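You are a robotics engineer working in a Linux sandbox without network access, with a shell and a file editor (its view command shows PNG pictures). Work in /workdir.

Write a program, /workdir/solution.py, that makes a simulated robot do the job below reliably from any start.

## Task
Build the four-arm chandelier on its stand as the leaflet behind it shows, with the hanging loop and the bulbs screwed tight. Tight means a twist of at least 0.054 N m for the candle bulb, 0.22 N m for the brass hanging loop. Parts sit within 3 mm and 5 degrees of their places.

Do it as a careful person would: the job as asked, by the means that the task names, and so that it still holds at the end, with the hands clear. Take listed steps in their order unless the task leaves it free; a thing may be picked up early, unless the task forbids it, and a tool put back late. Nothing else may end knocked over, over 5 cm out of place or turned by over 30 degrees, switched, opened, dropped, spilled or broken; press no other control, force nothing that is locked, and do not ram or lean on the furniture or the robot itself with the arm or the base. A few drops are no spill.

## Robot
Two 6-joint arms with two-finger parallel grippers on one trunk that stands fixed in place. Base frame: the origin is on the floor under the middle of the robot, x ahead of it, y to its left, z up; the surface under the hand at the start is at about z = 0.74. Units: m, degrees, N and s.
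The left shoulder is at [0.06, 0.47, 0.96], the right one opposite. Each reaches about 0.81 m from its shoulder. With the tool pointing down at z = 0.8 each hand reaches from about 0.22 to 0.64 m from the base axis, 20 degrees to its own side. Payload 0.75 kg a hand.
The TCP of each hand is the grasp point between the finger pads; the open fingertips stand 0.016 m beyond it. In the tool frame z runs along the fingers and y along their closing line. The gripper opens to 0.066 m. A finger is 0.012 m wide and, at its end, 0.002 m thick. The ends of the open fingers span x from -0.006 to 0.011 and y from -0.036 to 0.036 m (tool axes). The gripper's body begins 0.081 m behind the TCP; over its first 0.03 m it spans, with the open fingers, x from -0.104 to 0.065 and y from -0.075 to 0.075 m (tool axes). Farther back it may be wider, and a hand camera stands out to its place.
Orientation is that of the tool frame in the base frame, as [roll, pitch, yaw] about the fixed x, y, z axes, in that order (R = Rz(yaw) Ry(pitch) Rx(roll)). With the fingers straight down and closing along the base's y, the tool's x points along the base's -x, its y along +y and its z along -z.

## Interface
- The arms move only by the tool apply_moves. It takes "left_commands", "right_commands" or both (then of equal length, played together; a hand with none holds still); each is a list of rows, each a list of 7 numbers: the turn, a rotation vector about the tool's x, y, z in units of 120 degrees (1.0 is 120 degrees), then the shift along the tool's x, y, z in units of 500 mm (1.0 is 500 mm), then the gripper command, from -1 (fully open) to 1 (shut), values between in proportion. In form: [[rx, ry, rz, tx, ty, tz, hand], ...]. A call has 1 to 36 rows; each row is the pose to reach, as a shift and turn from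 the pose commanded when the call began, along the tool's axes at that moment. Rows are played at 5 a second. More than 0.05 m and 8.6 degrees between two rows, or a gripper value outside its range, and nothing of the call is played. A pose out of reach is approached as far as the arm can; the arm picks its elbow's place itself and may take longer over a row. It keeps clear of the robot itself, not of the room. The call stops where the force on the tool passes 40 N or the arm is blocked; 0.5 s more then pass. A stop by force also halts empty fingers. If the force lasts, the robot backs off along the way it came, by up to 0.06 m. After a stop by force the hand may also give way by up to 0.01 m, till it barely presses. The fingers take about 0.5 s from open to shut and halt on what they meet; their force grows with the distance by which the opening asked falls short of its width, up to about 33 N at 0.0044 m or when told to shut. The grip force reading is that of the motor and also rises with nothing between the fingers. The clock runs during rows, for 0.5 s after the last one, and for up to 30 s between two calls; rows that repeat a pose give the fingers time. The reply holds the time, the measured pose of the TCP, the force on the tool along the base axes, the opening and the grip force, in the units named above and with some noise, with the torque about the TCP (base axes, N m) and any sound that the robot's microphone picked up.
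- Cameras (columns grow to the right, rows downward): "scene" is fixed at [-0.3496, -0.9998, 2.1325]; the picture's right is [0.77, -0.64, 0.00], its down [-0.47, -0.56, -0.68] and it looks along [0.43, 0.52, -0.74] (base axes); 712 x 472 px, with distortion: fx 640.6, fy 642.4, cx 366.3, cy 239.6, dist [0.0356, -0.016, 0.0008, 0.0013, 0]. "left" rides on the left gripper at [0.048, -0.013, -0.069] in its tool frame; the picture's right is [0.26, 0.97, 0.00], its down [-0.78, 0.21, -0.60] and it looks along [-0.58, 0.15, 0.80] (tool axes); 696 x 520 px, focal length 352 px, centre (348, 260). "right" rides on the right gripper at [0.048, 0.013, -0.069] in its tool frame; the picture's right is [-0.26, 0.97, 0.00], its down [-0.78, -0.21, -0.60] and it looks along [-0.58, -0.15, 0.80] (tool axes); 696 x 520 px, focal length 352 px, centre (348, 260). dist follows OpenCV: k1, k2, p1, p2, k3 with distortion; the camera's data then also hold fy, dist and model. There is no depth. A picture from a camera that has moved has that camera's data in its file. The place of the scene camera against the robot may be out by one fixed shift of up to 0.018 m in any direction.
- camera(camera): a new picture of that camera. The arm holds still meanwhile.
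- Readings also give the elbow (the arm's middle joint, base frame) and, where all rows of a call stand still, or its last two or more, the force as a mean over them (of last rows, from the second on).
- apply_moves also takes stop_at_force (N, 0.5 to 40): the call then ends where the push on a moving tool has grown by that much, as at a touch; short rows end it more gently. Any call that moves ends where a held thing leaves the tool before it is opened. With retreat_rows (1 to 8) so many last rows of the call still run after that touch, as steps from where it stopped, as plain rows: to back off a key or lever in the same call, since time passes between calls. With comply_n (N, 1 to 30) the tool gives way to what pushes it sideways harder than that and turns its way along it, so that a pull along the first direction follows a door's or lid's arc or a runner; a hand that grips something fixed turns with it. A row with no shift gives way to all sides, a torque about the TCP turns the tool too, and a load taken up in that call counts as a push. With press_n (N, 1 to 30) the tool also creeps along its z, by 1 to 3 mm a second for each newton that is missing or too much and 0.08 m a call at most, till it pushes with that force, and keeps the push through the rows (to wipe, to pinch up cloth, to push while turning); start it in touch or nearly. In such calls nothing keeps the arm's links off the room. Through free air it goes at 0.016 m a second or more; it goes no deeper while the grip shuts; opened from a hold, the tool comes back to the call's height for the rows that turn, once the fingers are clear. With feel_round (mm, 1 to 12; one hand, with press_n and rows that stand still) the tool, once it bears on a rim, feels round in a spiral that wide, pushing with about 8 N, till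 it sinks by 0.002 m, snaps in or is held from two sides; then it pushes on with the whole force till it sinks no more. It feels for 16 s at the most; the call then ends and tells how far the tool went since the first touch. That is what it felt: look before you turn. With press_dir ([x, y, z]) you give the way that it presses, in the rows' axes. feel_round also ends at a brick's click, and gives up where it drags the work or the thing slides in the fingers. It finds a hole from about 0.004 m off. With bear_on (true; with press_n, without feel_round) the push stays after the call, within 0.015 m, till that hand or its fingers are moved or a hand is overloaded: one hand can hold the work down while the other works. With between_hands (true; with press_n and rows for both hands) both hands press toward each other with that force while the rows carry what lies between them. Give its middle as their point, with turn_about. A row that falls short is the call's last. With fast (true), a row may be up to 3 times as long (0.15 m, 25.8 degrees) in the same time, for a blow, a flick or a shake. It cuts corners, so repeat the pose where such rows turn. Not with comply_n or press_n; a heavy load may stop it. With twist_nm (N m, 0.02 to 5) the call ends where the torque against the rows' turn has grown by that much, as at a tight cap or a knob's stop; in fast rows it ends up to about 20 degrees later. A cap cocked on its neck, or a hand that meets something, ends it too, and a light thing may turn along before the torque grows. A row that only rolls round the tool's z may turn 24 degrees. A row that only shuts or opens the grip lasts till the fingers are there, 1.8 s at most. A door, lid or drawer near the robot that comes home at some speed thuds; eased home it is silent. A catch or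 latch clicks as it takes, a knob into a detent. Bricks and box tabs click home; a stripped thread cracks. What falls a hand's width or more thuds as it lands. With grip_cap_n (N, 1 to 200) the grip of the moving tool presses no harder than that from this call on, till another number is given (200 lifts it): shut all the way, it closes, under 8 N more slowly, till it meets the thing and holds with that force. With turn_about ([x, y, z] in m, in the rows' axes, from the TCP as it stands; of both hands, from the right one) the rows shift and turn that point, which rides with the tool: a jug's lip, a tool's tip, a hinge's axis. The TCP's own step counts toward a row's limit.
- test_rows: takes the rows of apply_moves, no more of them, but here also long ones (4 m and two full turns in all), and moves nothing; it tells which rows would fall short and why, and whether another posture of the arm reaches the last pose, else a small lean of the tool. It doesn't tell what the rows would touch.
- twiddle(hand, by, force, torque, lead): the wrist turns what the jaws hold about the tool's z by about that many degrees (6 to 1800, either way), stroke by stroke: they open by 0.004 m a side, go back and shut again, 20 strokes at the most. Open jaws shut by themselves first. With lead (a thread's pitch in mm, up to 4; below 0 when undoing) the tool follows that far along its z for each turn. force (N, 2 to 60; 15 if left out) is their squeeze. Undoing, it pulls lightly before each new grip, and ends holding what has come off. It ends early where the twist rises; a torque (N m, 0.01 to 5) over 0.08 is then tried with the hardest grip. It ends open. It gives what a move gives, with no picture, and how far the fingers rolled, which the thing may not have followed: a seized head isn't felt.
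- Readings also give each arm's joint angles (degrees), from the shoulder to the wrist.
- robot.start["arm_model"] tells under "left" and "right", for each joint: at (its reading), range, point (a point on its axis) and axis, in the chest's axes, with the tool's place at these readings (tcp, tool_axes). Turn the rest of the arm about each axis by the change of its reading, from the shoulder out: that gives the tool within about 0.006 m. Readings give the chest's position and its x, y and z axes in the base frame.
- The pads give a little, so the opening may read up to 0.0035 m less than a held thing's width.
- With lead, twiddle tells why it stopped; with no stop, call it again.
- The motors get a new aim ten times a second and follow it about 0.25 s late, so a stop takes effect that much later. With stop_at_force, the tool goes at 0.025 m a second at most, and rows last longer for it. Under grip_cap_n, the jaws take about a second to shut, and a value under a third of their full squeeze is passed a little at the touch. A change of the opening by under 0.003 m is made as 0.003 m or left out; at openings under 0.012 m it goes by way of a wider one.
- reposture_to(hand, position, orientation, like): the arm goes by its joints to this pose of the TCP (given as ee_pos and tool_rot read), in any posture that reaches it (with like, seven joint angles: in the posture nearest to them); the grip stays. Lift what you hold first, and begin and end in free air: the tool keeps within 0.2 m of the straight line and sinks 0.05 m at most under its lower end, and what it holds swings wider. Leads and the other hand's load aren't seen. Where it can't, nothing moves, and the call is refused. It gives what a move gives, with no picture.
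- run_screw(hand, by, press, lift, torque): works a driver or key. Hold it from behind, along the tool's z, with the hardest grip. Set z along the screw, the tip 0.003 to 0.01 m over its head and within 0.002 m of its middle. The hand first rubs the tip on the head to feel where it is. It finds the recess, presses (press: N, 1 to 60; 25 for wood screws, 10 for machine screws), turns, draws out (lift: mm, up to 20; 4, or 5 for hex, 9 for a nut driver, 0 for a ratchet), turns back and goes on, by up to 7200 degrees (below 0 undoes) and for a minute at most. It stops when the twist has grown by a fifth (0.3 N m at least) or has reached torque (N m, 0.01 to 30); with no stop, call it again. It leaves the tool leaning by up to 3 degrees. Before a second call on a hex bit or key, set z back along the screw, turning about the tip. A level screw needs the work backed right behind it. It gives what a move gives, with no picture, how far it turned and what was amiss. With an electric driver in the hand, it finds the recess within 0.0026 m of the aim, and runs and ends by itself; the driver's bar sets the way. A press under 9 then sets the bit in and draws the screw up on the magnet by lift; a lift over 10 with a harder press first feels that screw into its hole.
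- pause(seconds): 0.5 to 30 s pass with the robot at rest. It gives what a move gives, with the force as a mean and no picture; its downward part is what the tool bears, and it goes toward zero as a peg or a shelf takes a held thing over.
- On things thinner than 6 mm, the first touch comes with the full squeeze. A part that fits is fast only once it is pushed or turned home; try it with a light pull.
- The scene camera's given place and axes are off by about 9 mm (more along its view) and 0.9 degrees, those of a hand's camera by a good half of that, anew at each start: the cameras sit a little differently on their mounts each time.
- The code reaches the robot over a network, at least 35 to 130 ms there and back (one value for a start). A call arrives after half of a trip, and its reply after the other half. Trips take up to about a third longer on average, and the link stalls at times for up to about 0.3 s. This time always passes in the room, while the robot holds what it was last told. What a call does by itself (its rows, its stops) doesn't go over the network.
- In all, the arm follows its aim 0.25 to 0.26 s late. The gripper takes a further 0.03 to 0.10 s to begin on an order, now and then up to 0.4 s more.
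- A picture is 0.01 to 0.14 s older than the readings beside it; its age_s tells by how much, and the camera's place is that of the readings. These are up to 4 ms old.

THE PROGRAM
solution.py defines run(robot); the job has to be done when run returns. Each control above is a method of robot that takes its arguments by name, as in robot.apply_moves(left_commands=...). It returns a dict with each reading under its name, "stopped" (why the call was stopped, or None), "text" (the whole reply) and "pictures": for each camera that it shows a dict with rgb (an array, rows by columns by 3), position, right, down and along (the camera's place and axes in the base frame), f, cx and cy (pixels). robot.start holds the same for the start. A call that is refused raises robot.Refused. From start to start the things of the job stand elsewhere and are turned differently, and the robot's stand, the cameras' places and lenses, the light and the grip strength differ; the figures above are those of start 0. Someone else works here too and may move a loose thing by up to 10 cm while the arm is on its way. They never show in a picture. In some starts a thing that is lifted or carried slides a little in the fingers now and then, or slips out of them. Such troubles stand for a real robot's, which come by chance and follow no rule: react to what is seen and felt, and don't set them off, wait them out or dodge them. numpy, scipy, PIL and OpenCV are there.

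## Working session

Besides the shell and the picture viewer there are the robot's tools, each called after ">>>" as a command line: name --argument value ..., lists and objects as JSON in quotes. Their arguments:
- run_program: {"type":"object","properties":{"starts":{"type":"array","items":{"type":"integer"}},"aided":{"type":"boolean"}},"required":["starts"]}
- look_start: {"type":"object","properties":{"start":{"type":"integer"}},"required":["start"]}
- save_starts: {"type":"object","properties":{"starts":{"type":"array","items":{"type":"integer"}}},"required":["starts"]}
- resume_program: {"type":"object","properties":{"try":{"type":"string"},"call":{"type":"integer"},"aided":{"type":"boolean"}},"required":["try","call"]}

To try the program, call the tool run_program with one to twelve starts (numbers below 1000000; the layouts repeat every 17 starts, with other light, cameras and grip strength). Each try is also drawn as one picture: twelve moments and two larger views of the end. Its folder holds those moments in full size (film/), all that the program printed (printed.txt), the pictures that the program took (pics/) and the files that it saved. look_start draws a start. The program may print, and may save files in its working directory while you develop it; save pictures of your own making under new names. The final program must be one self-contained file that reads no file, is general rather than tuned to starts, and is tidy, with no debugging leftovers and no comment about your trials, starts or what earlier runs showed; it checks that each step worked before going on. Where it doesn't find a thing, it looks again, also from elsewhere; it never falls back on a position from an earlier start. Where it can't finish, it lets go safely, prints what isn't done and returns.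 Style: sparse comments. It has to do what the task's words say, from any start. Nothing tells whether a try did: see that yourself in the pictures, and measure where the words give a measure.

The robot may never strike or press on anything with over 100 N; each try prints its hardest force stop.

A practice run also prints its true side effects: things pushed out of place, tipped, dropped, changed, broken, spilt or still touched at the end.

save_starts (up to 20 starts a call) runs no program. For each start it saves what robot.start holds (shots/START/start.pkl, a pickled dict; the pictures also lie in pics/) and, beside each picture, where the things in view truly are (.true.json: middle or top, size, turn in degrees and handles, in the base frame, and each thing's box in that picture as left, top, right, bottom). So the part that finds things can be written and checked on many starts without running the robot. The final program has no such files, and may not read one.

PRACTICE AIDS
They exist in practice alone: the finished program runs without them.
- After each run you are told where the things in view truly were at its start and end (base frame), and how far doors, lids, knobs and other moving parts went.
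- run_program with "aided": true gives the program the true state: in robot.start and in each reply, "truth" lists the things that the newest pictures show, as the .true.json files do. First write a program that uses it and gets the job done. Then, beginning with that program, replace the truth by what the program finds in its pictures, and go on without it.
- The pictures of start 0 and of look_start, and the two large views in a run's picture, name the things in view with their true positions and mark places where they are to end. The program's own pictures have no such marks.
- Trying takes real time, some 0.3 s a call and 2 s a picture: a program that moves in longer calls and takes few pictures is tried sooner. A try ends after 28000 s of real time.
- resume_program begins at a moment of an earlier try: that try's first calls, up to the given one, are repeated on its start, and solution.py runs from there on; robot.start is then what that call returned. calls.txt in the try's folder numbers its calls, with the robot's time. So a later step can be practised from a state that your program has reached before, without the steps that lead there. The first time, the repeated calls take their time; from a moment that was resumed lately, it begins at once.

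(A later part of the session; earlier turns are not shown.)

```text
truly, at the end (base frame, m): brass chandelier body middle [0.356, -0.148, 0.848], turned -73.0 degrees; curved brass arm middle [0.288, -0.112, 0.855], turned 152.0 degrees; brass drip pan middle [0.32, 0.028, 0.759], turned -25.0 degrees; ivory candle sleeve middle [0.356, -0.327, 0.772], turned -151.0 degrees; curved brass arm middle [0.393, -0.08, 0.855], turned 62.0 degrees; brass drip pan middle [0.461, -0.475, 0.747], turned -136.0 degrees; ivory candle sleeve middle [0.463, -0.298, 0.772], turned 97.0 degrees; curved brass arm middle [0.425, -0.185, 0.855], turned -28.0 degrees; brass drip pan middle [0.527, -0.53, 0.747], turned 130.0 degrees; ivory candle sleeve middle [0.304, -0.32, 0.772], turned -130.0 degrees; curved brass arm middle [0.306, 0.105, 0.768], turned -114.0 degrees; brass drip pan middle [0.581, -0.221, 0.759], turned 44.0 degrees; ivory candle sleeve middle [0.665, -0.386, 0.754], turned -130.0 degrees; brass clamping plate middle [0.33, 0.13, 0.758], turned -90.0 degrees; teal baluster middle [0.532, -0.3, 0.778], turned -93.0 degrees; amber bead middle [0.49, 0.076, 0.767], turned -48.0 degrees
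topped in row 4 (left hand): the force on the tool passed its limit at 40 N (the readings are from after the stop); the commanded pose is now the measured one | t: 693.6 left_ee_pos: [0.2952, 0.1347, 0.9802] left_tool_rot: [101.1, -74.8, 105.3] left_ft_force: [-1.7, 12.1, 0.6] left_wrist_torque: [-0.18, 0.32, -0.28] left_width: 0.0307 left_grip_force: 0.1 left_joint angles: [82.5, 30.2, 0
Trying again: the hand was stopped on its way.
[ 694 #301] CHECKPOINT mount arm 3
[ 694 #301] deliver arm right 0.0123 fit
[ 694 #302] REFUSED reposture_to it found no way there; nothing moved
[ 695 #303] STOP apply_moves {} stopped in row 4 (left hand): the force on the tool passed its limit at 40 N (the readings are from after the stop); the commanded pose is now the measured one | t: 695.1 left_ee_pos: [0.2949, 0.1418, 0.9834] left_tool_rot: [113.8, -72.8, 94.3] left_ft_force: [-1.3, 9.8, 0.7] left_wrist_torque: [-0.22, 0.31, -0.28] left_width: 0.0283 left_grip_force: 0.1 left_joint angles: [82.1, 27.6, 0.0
Trying again: the hand was stopped on its way.
[ 695 #303] CHECKPOINT mount arm 3
[ 695 #303] deliver arm right 0.0123 fit
[ 695 #304] REFUSED reposture_to it found no way there; nothing moved
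[ 697 #305] STOP apply_moves {} stopped in row 4 (left hand): the force on the tool passed its limit at 40 N (the readings are from after the stop); the commanded pose is now the measured one | t: 696.6 left_ee_pos: [0.2929, 0.1477, 0.9849] left_tool_rot: [125.1, -70.3, 85.1] left_ft_force: [-1.2, 8.9, 1.4] left_wrist_torque: [-0.18, 0.31, -0.31] left_width: 0.0283 left_grip_force: 0.0 left_joint angles: [81.7, 25.3, 0.0
Trying again: the hand was stopped on its way.
Giving up: the next arm cannot be fitted.
[ 697 #305] CHECKPOINT end
[ 697 #305] deliver arm right inf None
While clearing away: the arm cannot be brought to its place as it is held.
[ 702 #307] STOP apply_moves {} stopped in row 4 (right hand): the force on the tool passed its limit at 40 N (the readings are from after the stop) (hand on the other arm); the commanded pose is now the measured one | t: 701.7 left_ee_pos: [0.2967, 0.157, 0.9849] left_tool_rot: [122.2, -69.3, 90.8] left_ft_force: [0.4, 6.2, -1.3] left_wrist_torque: [0.23, -0.38, 0.17] left_width: 0.0304 left_grip_force: 0.0 left_joint angles: [80.6, 25.5, 0.0, 
[ 702 #308] REFUSED reposture_to it found no way there; nothing moved
Not fitted: 1 x arm, 1 x plate, 1 x baluster, 1 x bead, 1 x loop, 4 x pan, 4 x sleeve, 4 x bulb.
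[ 712 #311] cpu 238.6371

start 4: the program ran to its end; ended at 1987 s after 886 calls; force stops 0; side effects: none; picture: runs/023_start4/film.png
truly, at the start (base frame, m): brass chandelier body middle [0.495, -0.055, 0.848], turned -90.0 degrees; curved brass arm middle [0.331, 0.257, 0.793], turned -90.0 degrees; brass drip pan middle [0.303, -0.236, 0.759], turned -149.0 degrees; ivory candle sleeve middle [0.291, -0.475, 0.753], turned 167.0 degrees; curved brass arm middle [0.406, 0.257, 0.793], turned -90.0 degrees; brass drip pan middle [0.317, 0.005, 0.759], turned -33.0 degrees; ivory candle sleeve middle [0.593, -0.322, 0.772], turned -100.0 degrees; curved brass arm middle [0.481, 0.257, 0.793], turned -90.0 degrees; brass drip pan middle [0.278, -0.145, 0.756], turned 59.0 degrees; ivory candle sleeve middle [0.456, -0.313, 0.772], turned -107.0 degrees; curved brass arm middle [0.554, 0.257, 0.793], turned -90.0 degrees; brass drip pan middle [0.594, -0.243, 0.759], turned 51.0 degrees; ivory candle sleeve middle [0.506, -0.462, 0.76], turned -15.0 degrees; brass clamping plate middle [0.288, 0.089, 0.758], turned -105.0 degrees; teal baluster middle [0.48, 0.13, 0.778], turned 147.0 degrees; amber bead middle [0.343, -0.071, 0.767], turned -111.0 degrees
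truly, at the end (base frame, m): brass chandelier body middle [0.399, -0.209, 0.848], turned -78.0 degrees; curved brass arm middle [0.442, -0.144, 0.855], turned 57.0 degrees; brass drip pan middle [0.521, -0.2, 0.781], turned -136.0 degrees; ivory candle sleeve middle [0.291, -0.475, 0.753], turned 167.0 degrees; curved brass arm middle [0.335, -0.166, 0.855], turned 147.0 degrees; brass drip pan middle [0.521, -0.195, 0.77], turned 39.0 degrees; ivory candle sleeve middle [0.594, -0.322, 0.772], turned -100.0 degrees; curved brass arm middle [0.464, -0.252, 0.855], turned -33.0 degrees; brass drip pan middle [0.398, -0.208, 0.847], turned 14.0 degrees; ivory candle sleeve middle [0.457, -0.313, 0.772], turned -107.0 degrees; curved brass arm middle [0.357, -0.274, 0.855], turned -123.0 degrees; brass drip pan middle [0.521, -0.196, 0.759], turned 72.0 degrees; ivory candle sleeve middle [0.506, -0.462, 0.76], turned -15.0 degrees; brass clamping plate middle [0.329, 0.04, 0.758], turned -38.0 degrees; teal baluster middle [0.399, -0.209, 0.87], turned 54.0 degrees; amber bead middle [0.476, 0.103, 0.767], turned -31.0 degrees
ok 844 left tra0.66 pan0.47 fin0.88 fin0.99
[1909 #857]    look 857 right tra0.83 bod0.40 arm0.10 arm0.11 arm0.00 pla0.61 bal0.53 loo0.40 sle0.76 sle0.77 sle0.69 bul0.71 bul0.90 bul0.79 bul0.82 fin0.97 fin0.90
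[1909 #857] MISSING pan
[1909 #857] MISSING pan
[1909 #857] CHECKPOINT mount pan 0
[1909 #857] plan pan left cost 7.1379 take 0.0001 grip 12 meet
[1934 #860]    look 860 left tra0.76 pan0.43 fin0.97 fin0.97
[1934 #860] grasp pan support 0.4265 moved [ 0.7 -0.2 -0.  -0.   0.   0. ]
[1936 #861]      settle [-0.483 -0.421 -2.189] q [ 0.14  0.24  0.09 -0.2  -0.44  0.44]
[1937 #862]      settle [-0.682 -0.212 -2.192] q [ 0.07  0.26  0.05  0.05 -0.3  -0.2 ]
[1938 #863]      settle [-0.682 -0.112 -2.092] q [ 0.02  0.21  0.12  0.16 -0.37 -0.22]
[1939 #864]      settle [-0.682 -0.112 -2.092] q [ 0.02  0.21  0.12  0.16 -0.37 -0.22]
[1940 #865] shut 0.0022 width 0.0510 for 0.0540
[1942 #867]    look 867 left tra0.75 pan0.48
[1942 #867] watch pan 0.4835 [-0.9  0.3 -0.1 -0.  -0.7  0.6]
[1942 #867] CHECKPOINT mount pan 0
[1942 #867] deliver pan left 7.1773 meet
[1942 #867] meet 2.6020 [0.399 0.077 0.918] 73.6458
[1950 #869]    look 869 left arm0.54 pan0.50
[1950 #869] watch pan 0.5012 [-0.1  0.1  0.1 -0.2 -0.3  0.2]
[1950 #869] plan pan right cost 1.3433 take 0.8988 grip 6 fit
[1954 #871]    look 871 right tra0.48 pan0.39 fin0.81 fin0.99
[1954 #871] grasp pan support 0.3913 moved [ 1.1 -0.1  0.8 -1.   0.2 -0.4]
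[1956 #872]      settle [0.479 0.584 2.156] q [ 0.   -0.12 -0.11  0.07 -0.07 -0.02]
[1958 #873]      settle [ 1.523 -0.032  0.426] q [-0.16  0.08 -0.11  0.37 -0.05 -0.44]
[1958 #874]      settle [ 0.725 -0.135  0.927] q [-0.11 -0.07  0.09  0.45 -0.11 -0.41]
[1959 #875]      settle [-0.275 -0.109  0.555] q [ 0.01 -0.07 -0.01 -0.1   0.1   0.1 ]
[1961 #876] shut 0.0006 width 0.0517 for 0.0540
[1971 #880]    look 880 right tra0.40 pan0.38
[1971 #880] watch: poor 0.3778
[1971 #881]    look 881 right tra0.40 pan0.16
[1971 #881] watch pan 0.1565 [ 0. -0. -0.  0.  0. -0.]
Giving up: the next pan cannot be fitted.
[1971 #881] CHECKPOINT end
[1971 #881] deliver pan right 3.1739 put
[1977 #882] STOP apply_moves {} None | t: 1977.0 left_ee_pos: [0.2437, 0.4207, 1.0544] left_tool_rot: [-179.9, 1.6, 163.5] left_ft_force: [6.5, -1.4, 3.2] left_wrist_torque: [0.0, 0.26, 0.01] left_width: 0.063 left_grip_force: 0.1 left_joint angles: [14.8, -33.3, 0.0, 
While clearing away: the hand was stopped on its way.
Not fitted: 4 x pan, 4 x sleeve, 4 x bulb.
[1987 #886] cpu 483.1849

start 5: the program ran to its end; ended at 629 s after 268 calls; force stops 0; side effects: none; picture: runs/023_start5/film.png
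truly, at the start (base frame, m): brass chandelier body middle [0.488, -0.07, 0.848], turned 161.0 degrees; curved brass arm middle [0.318, 0.249, 0.793], turned 113.0 degrees; brass drip pan middle [0.287, -0.476, 0.747], turned 152.0 degrees; ivory candle sleeve middle [0.342, -0.299, 0.772], turned -142.0 degrees; curved brass arm middle [0.406, 0.257, 0.793], turned -90.0 degrees; brass drip pan middle [0.405, -0.24, 0.759], turned -90.0 degrees; ivory candle sleeve middle [0.405, -0.32, 0.772], turned -90.0 degrees; curved brass arm middle [0.481, 0.257, 0.793], turned -90.0 degrees; brass drip pan middle [0.48, -0.24, 0.759], turned -90.0 degrees; ivory candle sleeve middle [0.506, -0.46, 0.76], turned 47.0 degrees; curved brass arm middle [0.554, 0.257, 0.793], turned -90.0 degrees; brass drip pan middle [0.576, -0.238, 0.759], turned 50.0 degrees; ivory candle sleeve middle [0.637, -0.337, 0.753], turned 90.0 degrees; brass clamping plate middle [0.347, -0.051, 0.758], turned 169.0 degrees; teal baluster middle [0.332, -0.13, 0.778], turned -88.0 degrees; amber bead middle [0.346, 0.058, 0.767], turned -103.0 degrees
truly, at the end (base frame, m): brass chandelier body middle [0.369, -0.157, 0.848], turned 158.0 degrees; curved brass arm middle [0.358, 0.271, 0.77], turned 112.0 degrees; brass drip pan middle [0.287, -0.476, 0.747], turned 152.0 degrees; ivory candle sleeve middle [0.342, -0.299, 0.772], turned -142.0 degrees; curved brass arm middle [0.388, -0.039, 0.761], turned -177.0 degrees; brass drip pan middle [0.505, -0.53, 0.747], turned -2.0 degrees; ivory candle sleeve middle [0.405, -0.32, 0.772], turned -90.0 degrees; curved brass arm middle [0.286, -0.025, 0.756], turned -105.0 degrees; brass drip pan middle [0.48, -0.24, 0.759], turned -90.0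 degrees; ivory candle sleeve middle [0.506, -0.46, 0.76], turned 47.0 degrees; curved brass arm middle [0.339, -0.085, 0.855], turned 113.0 degrees; brass drip pan middle [0.576, -0.238, 0.759], turned 50.0 degrees; ivory candle sleeve middle [0.637, -0.337, 0.753], turned 90.0 degrees; brass clamping plate middle [0.439, -0.486, 0.746], turned 15.0 degrees; teal baluster middle [0.414, -0.554, 0.766], turned -3.0 degrees; amber bead middle [0.346, 0.058, 0.767], turned -103.0 degrees
 0.8311] left_tool_rot: [169.1, -40.7, 13.1] left_ft_force: [0.3, 0.9, 3.4] left_wrist_torque: [0.24, -0.04, 0.38] left_width: 0.0288 left_grip_force: 0.0 left_joint angles: [81.5, 37.6, 0.0,
Trying again: the hand was stopped on its way.
[ 614 #256] CHECKPOINT mount arm 1
[ 614 #256] plan arm left cost 2.8694 take 0.5600 grip 55 fit
[ 616 #258] STOP apply_moves {} None | t: 615.5 left_ee_pos: [0.2615, -0.0036, 0.8307] left_tool_rot: [169.0, -40.6, 12.6] left_ft_force: [0.4, 6.6, 3.3] left_wrist_torque: [0.05, 0.01, 0.1] left_width: 0.0288 left_grip_force: 0.1 left_joint angles: [81.6, 37.7, 0.0, 8
Trying again: the hand was stopped on its way.
[ 616 #258] CHECKPOINT mount arm 1
[ 616 #258] plan arm left cost 2.8694 take 0.5600 grip 55 fit
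[ 617 #260] STOP apply_moves {} None | t: 617.2 left_ee_pos: [0.2601, -0.0055, 0.8303] left_tool_rot: [168.9, -40.4, 12.1] left_ft_force: [0.1, 0.8, 2.9] left_wrist_torque: [0.3, -0.07, 0.36] left_width: 0.0288 left_grip_force: 0.1 left_joint angles: [81.7, 37.7, 0.0, 
Trying again: the hand was stopped on its way.
[ 617 #260] CHECKPOINT mount arm 1
[ 617 #260] plan arm left cost 2.8694 take 0.5600 grip 55 fit
[ 619 #262] STOP apply_moves {} None | t: 619.2 left_ee_pos: [0.2588, -0.0066, 0.8304] left_tool_rot: [168.9, -40.6, 11.6] left_ft_force: [-1.3, 7.2, 3.7] left_wrist_torque: [0.23, -0.18, 0.22] left_width: 0.0288 left_grip_force: 0.2 left_joint angles: [81.9, 37.7, 0.0
Trying again: the hand was stopped on its way.
[ 619 #262] CHECKPOINT mount arm 1
[ 619 #262] plan arm left cost 2.8694 take 0.5600 grip 55 fit
[ 621 #264] STOP apply_moves {} None | t: 621.0 left_ee_pos: [0.258, -0.0073, 0.8299] left_tool_rot: [169.1, -40.4, 11.3] left_ft_force: [-1.1, 6.7, 4.2] left_wrist_torque: [0.28, -0.07, 0.31] left_width: 0.0288 left_grip_force: 0.1 left_joint angles: [81.9, 37.7, 0.0,
Trying again: the hand was stopped on its way.
[ 621 #264] CHECKPOINT mount arm 1
[ 621 #264] plan arm left cost 2.8694 take 0.5600 grip 55 fit
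[ 623 #266] STOP apply_moves {} None | t: 622.8 left_ee_pos: [0.2573, -0.0083, 0.8302] left_tool_rot: [168.9, -40.4, 11.1] left_ft_force: [-1.0, 5.9, 4.0] left_wrist_torque: [0.31, -0.11, 0.29] left_width: 0.0288 left_grip_force: 0.2 left_joint angles: [82.0, 37.8, 0.0
Trying again: the hand was stopped on its way.
Giving up: the next arm cannot be fitted.
[ 623 #266] CHECKPOINT end
Not fitted: 3 x arm, 1 x plate, 1 x baluster, 1 x bead, 1 x loop, 4 x pan, 4 x sleeve, 4 x bulb.
[ 629 #268] cpu 271.2979

start 6: the program ran to its end; ended at 604 s after 282 calls; force stops 0; side effects: none; picture: runs/023_start6/film.png
truly, at the start (base frame, m): brass chandelier body middle [0.483, -0.081, 0.848], turned 76.0 degrees; curved brass arm middle [0.331, 0.207, 0.793], turned -90.0 degrees; brass drip pan middle [0.299, -0.271, 0.759], turned -121.0 degrees; ivory candle sleeve middle [0.345, -0.537, 0.754], turned -1.0 degrees; curved brass arm middle [0.406, 0.207, 0.793], turned -90.0 degrees; brass drip pan middle [0.326, -0.09, 0.759], turned -112.0 degrees; ivory candle sleeve middle [0.36, -0.384, 0.772], turned -164.0 degrees; curved brass arm middle [0.481, 0.207, 0.793], turned -90.0 degrees; brass drip pan middle [0.441, -0.297, 0.759], turned 119.0 degrees; ivory candle sleeve middle [0.531, -0.518, 0.76], turned 18.0 degrees; curved brass arm middle [0.554, 0.207, 0.793], turned -90.0 degrees; brass drip pan middle [0.568, -0.236, 0.759], turned -80.0 degrees; ivory candle sleeve middle [0.542, -0.337, 0.772], turned -84.0 degrees; brass clamping plate middle [0.276, -0.174, 0.755], turned 82.0 degrees; teal baluster middle [0.343, 0.011, 0.778], turned -79.0 degrees; amber bead middle [0.48, 0.08, 0.767], turned -90.0 degrees
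truly, at the end (base frame, m): brass chandelier body middle [0.358, -0.157, 0.848], turned 73.0 degrees; curved brass arm middle [0.321, -0.088, 0.855], turned 118.0 degrees; brass drip pan middle [0.299, -0.271, 0.759], turned -121.0 degrees; ivory candle sleeve middle [0.345, -0.537, 0.754], turned -1.0 degrees; curved brass arm middle [0.289, -0.193, 0.855], turned -152.0 degrees; brass drip pan middle [0.505, -0.579, 0.747], turned -114.0 degrees; ivory candle sleeve middle [0.36, -0.384, 0.772], turned -164.0 degrees; curved brass arm middle [0.492, 0.28, 0.772], turned 16.0 degrees; brass drip pan middle [0.441, -0.297, 0.759], turned 119.0 degrees; ivory candle sleeve middle [0.531, -0.518, 0.76], turned 18.0 degrees; curved brass arm middle [0.553, 0.207, 0.793], turned -90.0 degrees; brass drip pan middle [0.568, -0.236, 0.759], turned -80.0 degrees; ivory candle sleeve middle [0.542, -0.337, 0.772], turned -84.0 degrees; brass clamping plate middle [0.439, -0.535, 0.746], turned -36.0 degrees; teal baluster middle [0.343, 0.011, 0.778], turned -79.0 degrees; amber bead middle [0.48, 0.08, 0.767], turned -90.0 degrees
 #248] grasp arm support 0.0816 moved [-0. -0. -0.  0. -0. -0.]
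[ 541 #249]      settle [-0.671  0.059  0.102] q [ 0.05 -0.27  0.49  0.03 -0.43 -0.09]
[ 542 #250] shut 0.0007 width 0.0000 for 0.0184
Trying again: the arm was not gripped well.
[ 545 #252] CHECKPOINT mount arm 2
[ 545 #252] deliver arm left 2.0000 meet
[ 545 #252] meet 0.2573 [0.408 0.054 0.811] 1.2672
[ 552 #255]    look 255 left tra0.96 arm0.79 arm0.00 bal0.88
[ 552 #255] watch: poor 0.0000
[ 552 #256]    look 256 left tra0.97 arm0.78 arm0.00 bal0.89
[ 552 #256] watch arm 0.0000 [-0. -0.  0. -0.  0. -0.]
[ 552 #256] plan arm right cost 0.0026 take 0.0026 grip 19 fit
[ 556 #258]    look 258 right tra0.70 bod0.90 arm0.79 arm0.04 bea0.52 pan0.75
[ 556 #258] grasp arm support 0.0377 moved [0. 0. 0. 0. 0. 0.]
[ 559 #259]      settle [0.742 0.429 3.055] q [-0.06 -0.16 -0.31  0.07  0.26 -0.22]
[ 560 #260]      settle [-0.061 -1.181  0.674] q [-0.07 -0.19  0.21  0.01  0.08 -0.13]
[ 561 #261]      settle [-0.167 -0.481  0.868] q [-0.04 -0.15  0.12  0.06  0.05 -0.1 ]
[ 562 #262] shut 0.0010 width 0.0000 for 0.0184
Trying again: the arm was not gripped well.
Giving up: the next arm cannot be fitted.
[ 565 #264] CHECKPOINT end
[ 565 #264] deliver arm left 7.2201 put
[ 572 #267]    look 267 left tra0.73 arm0.12 arm0.74 bal0.84 loo0.79
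[ 572 #267] watch: poor 0.1190
[ 572 #268]    look 268 left tra0.73 arm0.12 arm0.78 bal0.78 loo0.87
[ 572 #268] watch arm 0.1158 [-0.  0. -0.  0. -0.  0.]
[ 575 #269]      settle [-1.247 -0.331  0.618] q [ 0.05 -0.17  0.25  0.03  0.05 -0.05]
[ 575 #270]    look 270 left tra0.67 arm0.20 arm0.77 bal0.79
[ 575 #270] watch: poor 0.1962
[ 575 #271]    look 271 left tra0.64 arm0.19 arm0.83 bal0.78
[ 575 #271] watch arm 0.1928 [-0.  0.  0. -0. -0. -0.]
[ 577 #272]      settle [-0.012 -0.327 -0.294] q [ 0.07  0.06 -0.18 -0.28  0.01  0.13]
[ 579 #273] probe arm 0 miss 0.0004 depth 0.0104
[ 580 #274] down arm height 0.0011 drop 0
[ 583 #277]    look 277 left tra0.53 arm0.04 arm0.77
[ 583 #277] rests arm 0 0.0432 [0. 0. 0. 0. 0. 0.]
[ 591 #279]    look 279 left tra0.43 arm0.04 arm0.68 bea0.91 loo0.89 pan0.74 pan0.71 bul0.83 bul0.82 bul0.93 fin0.99 fin0.99
[ 591 #279] rests arm 1 0.0362 [0. 0. 0. 0. 0. 0.]
[ 597 #281]    look 281 left tra0.54 bod0.69 arm0.79 arm0.50 arm0.07 arm0.45 bal0.90 bea0.92 fin0.99 fin0.95
[ 597 #281] rests arm 2 0.0736 [0. 0. 0. 0. 0. 0.]
Not fitted: 2 x arm, 1 x plate, 1 x baluster, 1 x bead, 1 x loop, 4 x pan, 4 x sleeve, 4 x bulb.
[ 604 #282] cpu 110.2389

start 7: the program ran to its end; ended at 2973 s after 937 calls; force stops 0; side effects: ch arm2 on the floor; picture: runs/023_start7/film.png
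truly, at the start (base frame, m): brass chandelier body middle [0.495, -0.055, 0.848], turned -90.0 degrees; curved brass arm middle [0.293, 0.232, 0.789], turned 62.0 degrees; brass drip pan middle [0.323, -0.215, 0.759], turned -84.0 degrees; ivory candle sleeve middle [0.634, -0.342, 0.753], turned -91.0 degrees; curved brass arm middle [0.421, 0.258, 0.793], turned -109.0 degrees; brass drip pan middle [0.442, -0.239, 0.759], turned -36.0 degrees; ivory candle sleeve middle [0.547, -0.47, 0.753], turned 1.0 degrees; curved brass arm middle [0.481, 0.257, 0.793], turned -90.0 degrees; brass drip pan middle [0.362, -0.049, 0.759], turned 120.0 degrees; ivory candle sleeve middle [0.44, -0.475, 0.753], turned -179.0 degrees; curved brass arm middle [0.554, 0.257, 0.793], turned -90.0 degrees; brass drip pan middle [0.573, -0.174, 0.759], turned -96.0 degrees; ivory candle sleeve middle [0.48, -0.32, 0.772], turned 39.0 degrees; brass clamping plate middle [0.278, 0.042, 0.755], turned 172.0 degrees; teal baluster middle [0.377, 0.135, 0.778], turned -88.0 degrees; amber bead middle [0.289, -0.108, 0.767], turned 63.0 degrees
truly, at the end (base frame, m): brass chandelier body middle [0.368, -0.149, 0.848], turned -77.0 degrees; curved brass arm middle [0.303, -0.108, 0.855], turned 148.0 degrees; brass drip pan middle [0.346, -0.574, 0.747], turned 98.0 degrees; ivory candle sleeve middle [0.634, -0.342, 0.753], turned -91.0 degrees; curved brass arm middle [0.41, -0.083, 0.855], turned 58.0 degrees; brass drip pan middle [0.442, -0.239, 0.759], turned -36.0 degrees; ivory candle sleeve middle [0.547, -0.47, 0.753], turned 1.0 degrees; curved brass arm middle [0.186, -0.278, 0.009], turned -161.0 degrees; brass drip pan middle [0.462, -0.552, 0.747], turned -157.0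 degrees; ivory candle sleeve middle [0.44, -0.475, 0.753], turned -179.0 degrees; curved brass arm middle [0.434, -0.19, 0.855], turned -32.0 degrees; brass drip pan middle [0.573, -0.174, 0.759], turned -96.0 degrees; ivory candle sleeve middle [0.48, -0.32, 0.772], turned 39.0 degrees; brass clamping plate middle [0.277, 0.042, 0.755], turned 172.0 degrees; teal baluster middle [0.377, 0.135, 0.778], turned -88.0 degrees; amber bead middle [0.534, -0.302, 0.767], turned -103.0 degrees
81 fin0.98 fin0.99
[2940 #936]    look 930 right tra0.73 bea0.86 pan0.68 pan0.76 pan0.79 sle0.90 sle0.92 sle0.86 sle0.81 bul0.97 bul0.94 bul0.74 fin0.99 fin0.94
[2940 #936]    look 919 left tra0.60 pla0.88 bal0.87 fin0.99 fin1.00
[2940 #936]    look 932 right tra0.74 bod0.79 arm0.86 pan0.73 pan0.89 pan0.68 pan0.74 sle0.98 sle0.79 bul0.96 bul0.99 bul0.79 fin0.99 fin0.96
[2940 #936]    look 921 left tra0.60 bod0.72 arm0.75 arm0.61 loo0.89 pan0.84 fin0.99 fin0.99
[2940 #936]    look 934 right tra0.81 bod0.96 arm0.86 arm0.90 bea0.97 pan0.70 pan0.81 sle0.93 sle0.50 sle0.72 bul0.91 bul0.97 fin0.99 fin0.98
[2940 #936]    look 923 left tra0.60 bod0.83 arm0.92 arm0.80 pla0.81 bal0.89 loo0.91 pan0.82 fin1.00 fin0.97
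[2940 #936]    look 936 right tra0.73 bod0.86 arm0.75 arm0.89 arm0.88 loo0.90 pan0.78 pan0.79 sle0.94 sle0.55 bul0.96 bul0.98 bul0.98 fin0.99 fin0.99
[2940 #936]    look 913 left tra0.72 bod0.73 arm0.71 arm0.80 pla0.94 bal0.90 loo0.83 pan0.81 sle0.69 fin0.98 fin0.81
[2940 #936]    look 926 right tra0.76 bod0.89 arm0.83 arm0.86 bea0.90 pan0.85 pan0.71 pan0.81 pan0.76 sle0.80 sle0.87 sle0.90 sle0.76 bul0.95 bul0.86 bul0.89 fin0.98 fin1.00
[2940 #936]    look 915 left tra0.68 loo0.92 fin0.99 fin0.99
[2940 #936]    look 928 right tra0.85 bod0.98 bea0.89 pan0.71 pan0.82 pan0.69 sle0.88 sle0.85 sle0.84 sle0.70 bul0.96 bul0.96 bul0.93 bul0.86 fin0.99 fin0.99
[2940 #936]    look 917 left tra0.70 loo0.83 fin0.98 fin0.99
[2940 #936]    look 930 right tra0.73 bea0.86 pan0.68 pan0.77 pan0.79 sle0.90 sle0.91 sle0.85 sle0.81 bul0.97 bul0.94 bul0.77 fin0.99 fin0.94
[2940 #936]    look 919 left tra0.61 pla0.88 bal0.87 fin0.99 fin1.00
[2940 #936]    look 932 right tra0.74 bod0.79 arm0.86 pan0.73 pan0.88 pan0.67 pan0.74 sle0.98 sle0.79 bul0.96 bul0.99 bul0.79 fin0.99 fin0.96
[2940 #936]    look 921 left tra0.61 bod0.72 arm0.73 arm0.60 loo0.89 pan0.84 fin0.99 fin0.99
[2940 #936]    look 934 right tra0.81 bod0.96 arm0.85 arm0.90 bea0.97 pan0.70 pan0.81 sle0.93 sle0.50 sle0.73 bul0.92 bul0.97 fin0.99 fin0.98
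[2940 #936]    look 923 left tra0.60 bod0.83 arm0.92 arm0.80 pla0.82 bal0.89 loo0.91 pan0.82 fin1.00 fin0.97
[2940 #936]    look 936 right tra0.72 bod0.86 arm0.75 arm0.89 arm0.88 loo0.90 pan0.79 pan0.79 sle0.94 sle0.57 bul0.96 bul0.98 bul0.97 fin0.99 fin0.99
[2940 #936] MISSING arm
Giving up: the next arm cannot be fitted.
[2940 #936] CHECKPOINT end
Not fitted: 1 x arm, 1 x plate, 1 x baluster, 1 x bead, 1 x loop, 4 x pan, 4 x sleeve, 4 x bulb.
[2973 #937] cpu 1539.1339

start 8: the program ran to its end; ended at 827 s after 410 calls; force stops 11, the hardest at 66 N; side effects: none; picture: runs/023_start8/film.png
truly, at the start (base frame, m): brass chandelier body middle [0.535, -0.054, 0.848], turned -90.0 degrees; curved brass arm middle [0.349, 0.276, 0.793], turned -96.0 degrees; brass drip pan middle [0.408, -0.124, 0.759], turned -131.0 degrees; ivory candle sleeve middle [0.538, -0.338, 0.772], turned 127.0 degrees; curved brass arm middle [0.446, 0.258, 0.793], turned -90.0 degrees; brass drip pan middle [0.326, -0.104, 0.759], turned 87.0 degrees; ivory candle sleeve middle [0.352, -0.484, 0.753], turned 179.0 degrees; curved brass arm middle [0.521, 0.258, 0.793], turned -90.0 degrees; brass drip pan middle [0.475, -0.483, 0.747], turned 13.0 degrees; ivory candle sleeve middle [0.483, -0.319, 0.772], turned -21.0 degrees; curved brass arm middle [0.595, 0.258, 0.793], turned -90.0 degrees; brass drip pan middle [0.612, -0.221, 0.759], turned 18.0 degrees; ivory candle sleeve middle [0.428, -0.297, 0.772], turned -1.0 degrees; brass clamping plate middle [0.354, 0.08, 0.758], turned -15.0 degrees; teal baluster middle [0.369, -0.029, 0.778], turned -111.0 degrees; amber bead middle [0.533, 0.09, 0.767], turned 137.0 degrees
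truly, at the end (base frame, m): brass chandelier body middle [0.395, -0.174, 0.848], turned -53.0 degrees; curved brass arm middle [0.385, -0.251, 0.855], turned -98.0 degrees; brass drip pan middle [0.522, -0.551, 0.747], turned -135.0 degrees; ivory candle sleeve middle [0.538, -0.338, 0.772], turned 127.0 degrees; curved brass arm middle [0.483, -0.037, 0.761], turned -157.0 degrees; brass drip pan middle [0.566, -0.484, 0.747], turned -90.0 degrees; ivory candle sleeve middle [0.352, -0.484, 0.753], turned 179.0 degrees; curved brass arm middle [0.318, -0.164, 0.855], turned 172.0 degrees; brass drip pan middle [0.475, -0.483, 0.747], turned 13.0 degrees; ivory candle sleeve middle [0.483, -0.319, 0.772], turned -21.0 degrees; curved brass arm middle [0.406, -0.097, 0.855], turned 82.0 degrees; brass drip pan middle [0.612, -0.221, 0.759], turned 18.0 degrees; ivory candle sleeve middle [0.428, -0.297, 0.772], turned -1.0 degrees; brass clamping plate middle [0.354, 0.08, 0.758], turned -15.0 degrees; teal baluster middle [0.369, -0.029, 0.778], turned -111.0 degrees; amber bead middle [0.533, 0.09, 0.767], turned 137.0 degrees
792.4 left_ee_pos: [0.2517, 0.4274, 1.0606] left_tool_rot: [178.1, 0.3, 165.6] left_ft_force: [-0.5, -0.1, 0.0] left_wrist_torque: [0.01, 0.01, 0.04] left_width: 0.0269 left_grip_force: 0.0 left_joint angles: [14.5, -31.2, 0.0,
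Trying again: the hand was stopped on its way.
[ 792 #388] CHECKPOINT mount arm 3
[ 797 #392] STOP apply_moves {} stopped in row 6 (right hand): the force on the tool passed its limit at 45 N (the readings are from after the stop); the commanded pose is now the measured one | t: 796.8 left_ee_pos: [0.2517, 0.4273, 1.0605] left_tool_rot: [178.1, 0.3, 165.6] left_ft_force: [0.9, -0.2, -0.3] left_wrist_torque: [-0.01, 0.0, 0.02] left_width: 0.0269 left_grip_force: 0.0 left_joint angles: [14.5, -31.2, 0.0,
Trying again: the hand was stopped on its way.
[ 797 #392] CHECKPOINT mount arm 3
[ 808 #398] STOP apply_moves {} stopped in row 17 (right hand): the force on the tool passed its limit at 58 N (the readings are from after the stop); the commanded pose is now the measured one | t: 808.3 left_ee_pos: [0.2518, 0.4273, 1.0605] left_tool_rot: [178.1, 0.3, 165.6] left_ft_force: [0.7, -0.2, 0.2] left_wrist_torque: [0.02, -0.03, 0.04] left_width: 0.0269 left_grip_force: 0.2 left_joint angles: [14.5, -31.2, 0.0,
Trying again: the hand was stopped on its way.
[ 808 #398] CHECKPOINT mount arm 3
[ 812 #402] STOP apply_moves {} stopped in row 6 (right hand): the force on the tool passed its limit at 42 N (the readings are from after the stop); the commanded pose is now the measured one | t: 812.4 left_ee_pos: [0.2517, 0.4273, 1.0605] left_tool_rot: [178.1, 0.3, 165.6] left_ft_force: [-0.4, 1.5, -0.6] left_wrist_torque: [0.02, -0.02, 0.01] left_width: 0.0269 left_grip_force: 0.0 left_joint angles: [14.5, -31.2, 0.0
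Trying again: the hand was stopped on its way.
[ 812 #402] CHECKPOINT mount arm 3
[ 824 #408] STOP apply_moves {} stopped in row 17 (right hand): the force on the tool passed its limit at 40 N (the readings are from after the stop); the commanded pose is now the measured one | t: 823.7 left_ee_pos: [0.2517, 0.4273, 1.0605] left_tool_rot: [178.1, 0.3, 165.6] left_ft_force: [0.0, -0.1, 0.3] left_wrist_torque: [0.02, 0.01, 0.01] left_width: 0.0269 left_grip_force: 0.0 left_joint angles: [14.5, -31.2, 0.0, 
Trying again: the hand was stopped on its way.
Giving up: the next arm cannot be fitted.
[ 824 #408] CHECKPOINT end
Not fitted: 1 x arm, 1 x plate, 1 x baluster, 1 x bead, 1 x loop, 4 x pan, 4 x sleeve, 4 x bulb.
[ 827 #410] cpu 222.6520

start 10: the program ran to its end; ended at 383 s after 174 calls; force stops 1, the hardest at 40 N; side effects: none; picture: runs/023_start10/film.png
truly, at the start (base frame, m): brass chandelier body middle [0.495, -0.055, 0.848], turned -90.0 degrees; curved brass arm middle [0.331, 0.257, 0.793], turned -90.0 degrees; brass drip pan middle [0.291, -0.225, 0.759], turned -179.0 degrees; ivory candle sleeve middle [0.439, -0.461, 0.76], turned -130.0 degrees; curved brass arm middle [0.406, 0.257, 0.793], turned -90.0 degrees; brass drip pan middle [0.38, -0.256, 0.759], turned -143.0 degrees; ivory candle sleeve middle [0.3, -0.327, 0.772], turned -179.0 degrees; curved brass arm middle [0.481, 0.257, 0.793], turned -90.0 degrees; brass drip pan middle [0.329, -0.112, 0.759], turned -19.0 degrees; ivory candle sleeve middle [0.306, -0.474, 0.753], turned 4.0 degrees; curved brass arm middle [0.554, 0.257, 0.793], turned -90.0 degrees; brass drip pan middle [0.557, -0.179, 0.759], turned 176.0 degrees; ivory candle sleeve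 middle [0.569, -0.478, 0.753], turned 178.0 degrees; brass clamping plate middle [0.345, 0.066, 0.758], turned 178.0 degrees; teal baluster middle [0.49, 0.07, 0.778], turned -166.0 degrees; amber bead middle [0.304, -0.003, 0.767], turned -79.0 degrees
truly, at the end (base frame, m): brass chandelier body middle [0.369, -0.154, 0.848], turned -2.0 degrees; curved brass arm middle [0.331, 0.257, 0.793], turned -90.0 degrees; brass drip pan middle [0.438, -0.531, 0.747], turned -176.0 degrees; ivory candle sleeve middle [0.439, -0.461, 0.76], turned -130.0 degrees; curved brass arm middle [0.406, 0.257, 0.793], turned -90.0 degrees; brass drip pan middle [0.555, -0.281, 0.759], turned -142.0 degrees; ivory candle sleeve middle [0.3, -0.327, 0.772], turned -179.0 degrees; curved brass arm middle [0.481, 0.257, 0.793], turned -90.0 degrees; brass drip pan middle [0.529, -0.551, 0.747], turned 61.0 degrees; ivory candle sleeve middle [0.306, -0.474, 0.753], turned 4.0 degrees; curved brass arm middle [0.554, 0.257, 0.793], turned -90.0 degrees; brass drip pan middle [0.557, -0.179, 0.759], turned 176.0 degrees; ivory candle sleeve middle [0.569, -0.478, 0.753], turned 178.0 degrees; brass clamping plate middle [0.345, 0.066, 0.758], turned 178.0 degrees; teal baluster middle [0.49, 0.07, 0.778], turned -166.0 degrees; amber bead middle [0.304, -0.003, 0.767], turned -79.0 degrees
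4.6789 turn -43.7927 yaw to be 0.4725
[ 333 #147]    look 147 right tra0.86 bod0.89 pan0.52 bul0.80 bul0.73
[ 333 #147] grasp body support 0.8901 moved [ 0.2  0.1  0.  -0.   0.  -0.1]
[ 335 #148]      settle [-0.47   2.033  5.948] q [ 0.19 -0.68 -0.16  0.12  0.19 -0.06]
[ 336 #149]      settle [ 0.448  1.166 -0.988] q [ 0.1   0.17 -0.   -0.22 -0.36  0.07]
[ 338 #150]      settle [ 0.688 -0.186 -4.874] q [-0.18  0.63  0.01  0.17 -0.47 -0.38]
[ 339 #151]      settle [ 0.684 -0.385 -4.879] q [-0.17  0.64 -0.    0.12 -0.4  -0.45]
[ 340 #152]      settle [-0.446 -1.677 -5.305] q [-0.07  0.64  0.06 -0.08  0.03  0.09]
[ 341 #153]      settle [ 0.057 -1.48  -5.202] q [-0.1   0.63  0.07 -0.13 -0.12 -0.29]
[ 341 #153] shut 0.0054 width 0.0199 for 0.0098
Trying again: the body was not gripped well.
[ 356 #161]    look 157 right tra0.69 pla0.93 bea0.74 pan0.47 sle0.87 fin0.99 fin0.99
[ 356 #161]    look 159 right tra0.56 pla0.85 fin0.99 fin0.99
[ 356 #161]    look 161 right tra0.72 arm0.67 arm0.64 arm0.51 arm0.71 pla0.91 bal0.82 bea0.80 loo0.87 pan0.67 pan0.72 fin0.98 fin0.99
[ 356 #161]    look 157 right tra0.69 bod0.76 pla0.92 bea0.75 pan0.57 sle0.86 fin0.99 fin0.99
[ 356 #161]    look 159 right tra0.69 bod0.84 pla0.85 fin0.99 fin0.99
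[ 356 #161]    look 161 right tra0.68 bod0.84 arm0.67 arm0.63 arm0.62 arm0.71 pla0.90 bal0.80 bea0.71 loo0.87 pan0.65 pan0.73 fin0.99 fin0.99
[ 356 #161] found body [ 0.373 -0.15   0.752] lean 0.2000 yaw 44 score 0.7700
[ 356 #161] CHECKPOINT body
[ 356 #161] berth [ 0.362 -0.163  0.752] from [ 0.373 -0.15   0.752] cost 0.5215
[ 356 #161] drag 0.0607 right 14.7837 turn -43.2560 yaw to be 0.4732
[ 364 #163]    look 163 right tra0.88 bod0.89 pan0.66 pan0.60 sle0.49
[ 364 #163] grasp body support 0.8870 moved [ 0.4 -0.1  0.  -0.   0.  -0.1]
[ 366 #164]      settle [0.326 0.097 1.403] q [-0.05 -0.16 -0.04  0.07  0.03 -0.27]
[ 367 #165]      settle [4.751 1.418 6.833] q [-0.33 -0.65 -0.29 -0.14 -0.38 -0.25]
[ 368 #166]      settle [3.215 0.129 6.008] q [-0.19 -0.62 -0.21 -0.33  0.07  0.21]
[ 369 #167]      settle [2.703 0.803 3.827] q [-0.15 -0.42 -0.04 -0.24 -0.41  0.35]
[ 370 #168]      settle [ 1.46  -0.205  0.799] q [-0.07 -0.03 -0.08 -0.29 -0.06  0.31]
[ 371 #169] shut 0.0017 width 0.0095 for 0.0098
[ 375 #170] lag [-0.003 -0.009 -0.   ]
Giving up: the body cannot be brought within reach.
[ 379 #173] CHECKPOINT end
Not fitted: 4 x arm, 1 x plate, 1 x baluster, 1 x bead, 1 x loop, 4 x pan, 4 x sleeve, 4 x bulb.
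[ 383 #174] cpu 114.4530

start 11: the program ran to its end; ended at 1134 s after 501 calls; force stops 4, the hardest at 48 N; side effects: ch arm1 on the floor; ch arm2 on the floor; ch arm3 on the floor; picture: runs/023_start11/film.png
truly, at the start (base frame, m): brass chandelier body middle [0.543, -0.109, 0.848], turned -90.0 degrees; curved brass arm middle [0.379, 0.203, 0.793], turned -90.0 degrees; brass drip pan middle [0.343, -0.265, 0.759], turned 106.0 degrees; ivory candle sleeve middle [0.572, -0.497, 0.772], turned 88.0 degrees; curved brass arm middle [0.454, 0.203, 0.793], turned -90.0 degrees; brass drip pan middle [0.459, -0.267, 0.759], turned -105.0 degrees; ivory candle sleeve middle [0.39, -0.532, 0.753], turned 180.0 degrees; curved brass arm middle [0.529, 0.203, 0.793], turned -90.0 degrees; brass drip pan middle [0.365, -0.143, 0.759], turned 71.0 degrees; ivory candle sleeve middle [0.505, -0.382, 0.772], turned -173.0 degrees; curved brass arm middle [0.603, 0.202, 0.793], turned -90.0 degrees; brass drip pan middle [0.636, -0.243, 0.759], turned 48.0 degrees; ivory candle sleeve middle [0.477, -0.544, 0.753], turned -2.0 degrees; brass clamping plate middle [0.378, 0.076, 0.758], turned -90.0 degrees; teal baluster middle [0.344, -0.037, 0.778], turned -156.0 degrees; amber bead middle [0.41, -0.048, 0.767], turned -81.0 degrees
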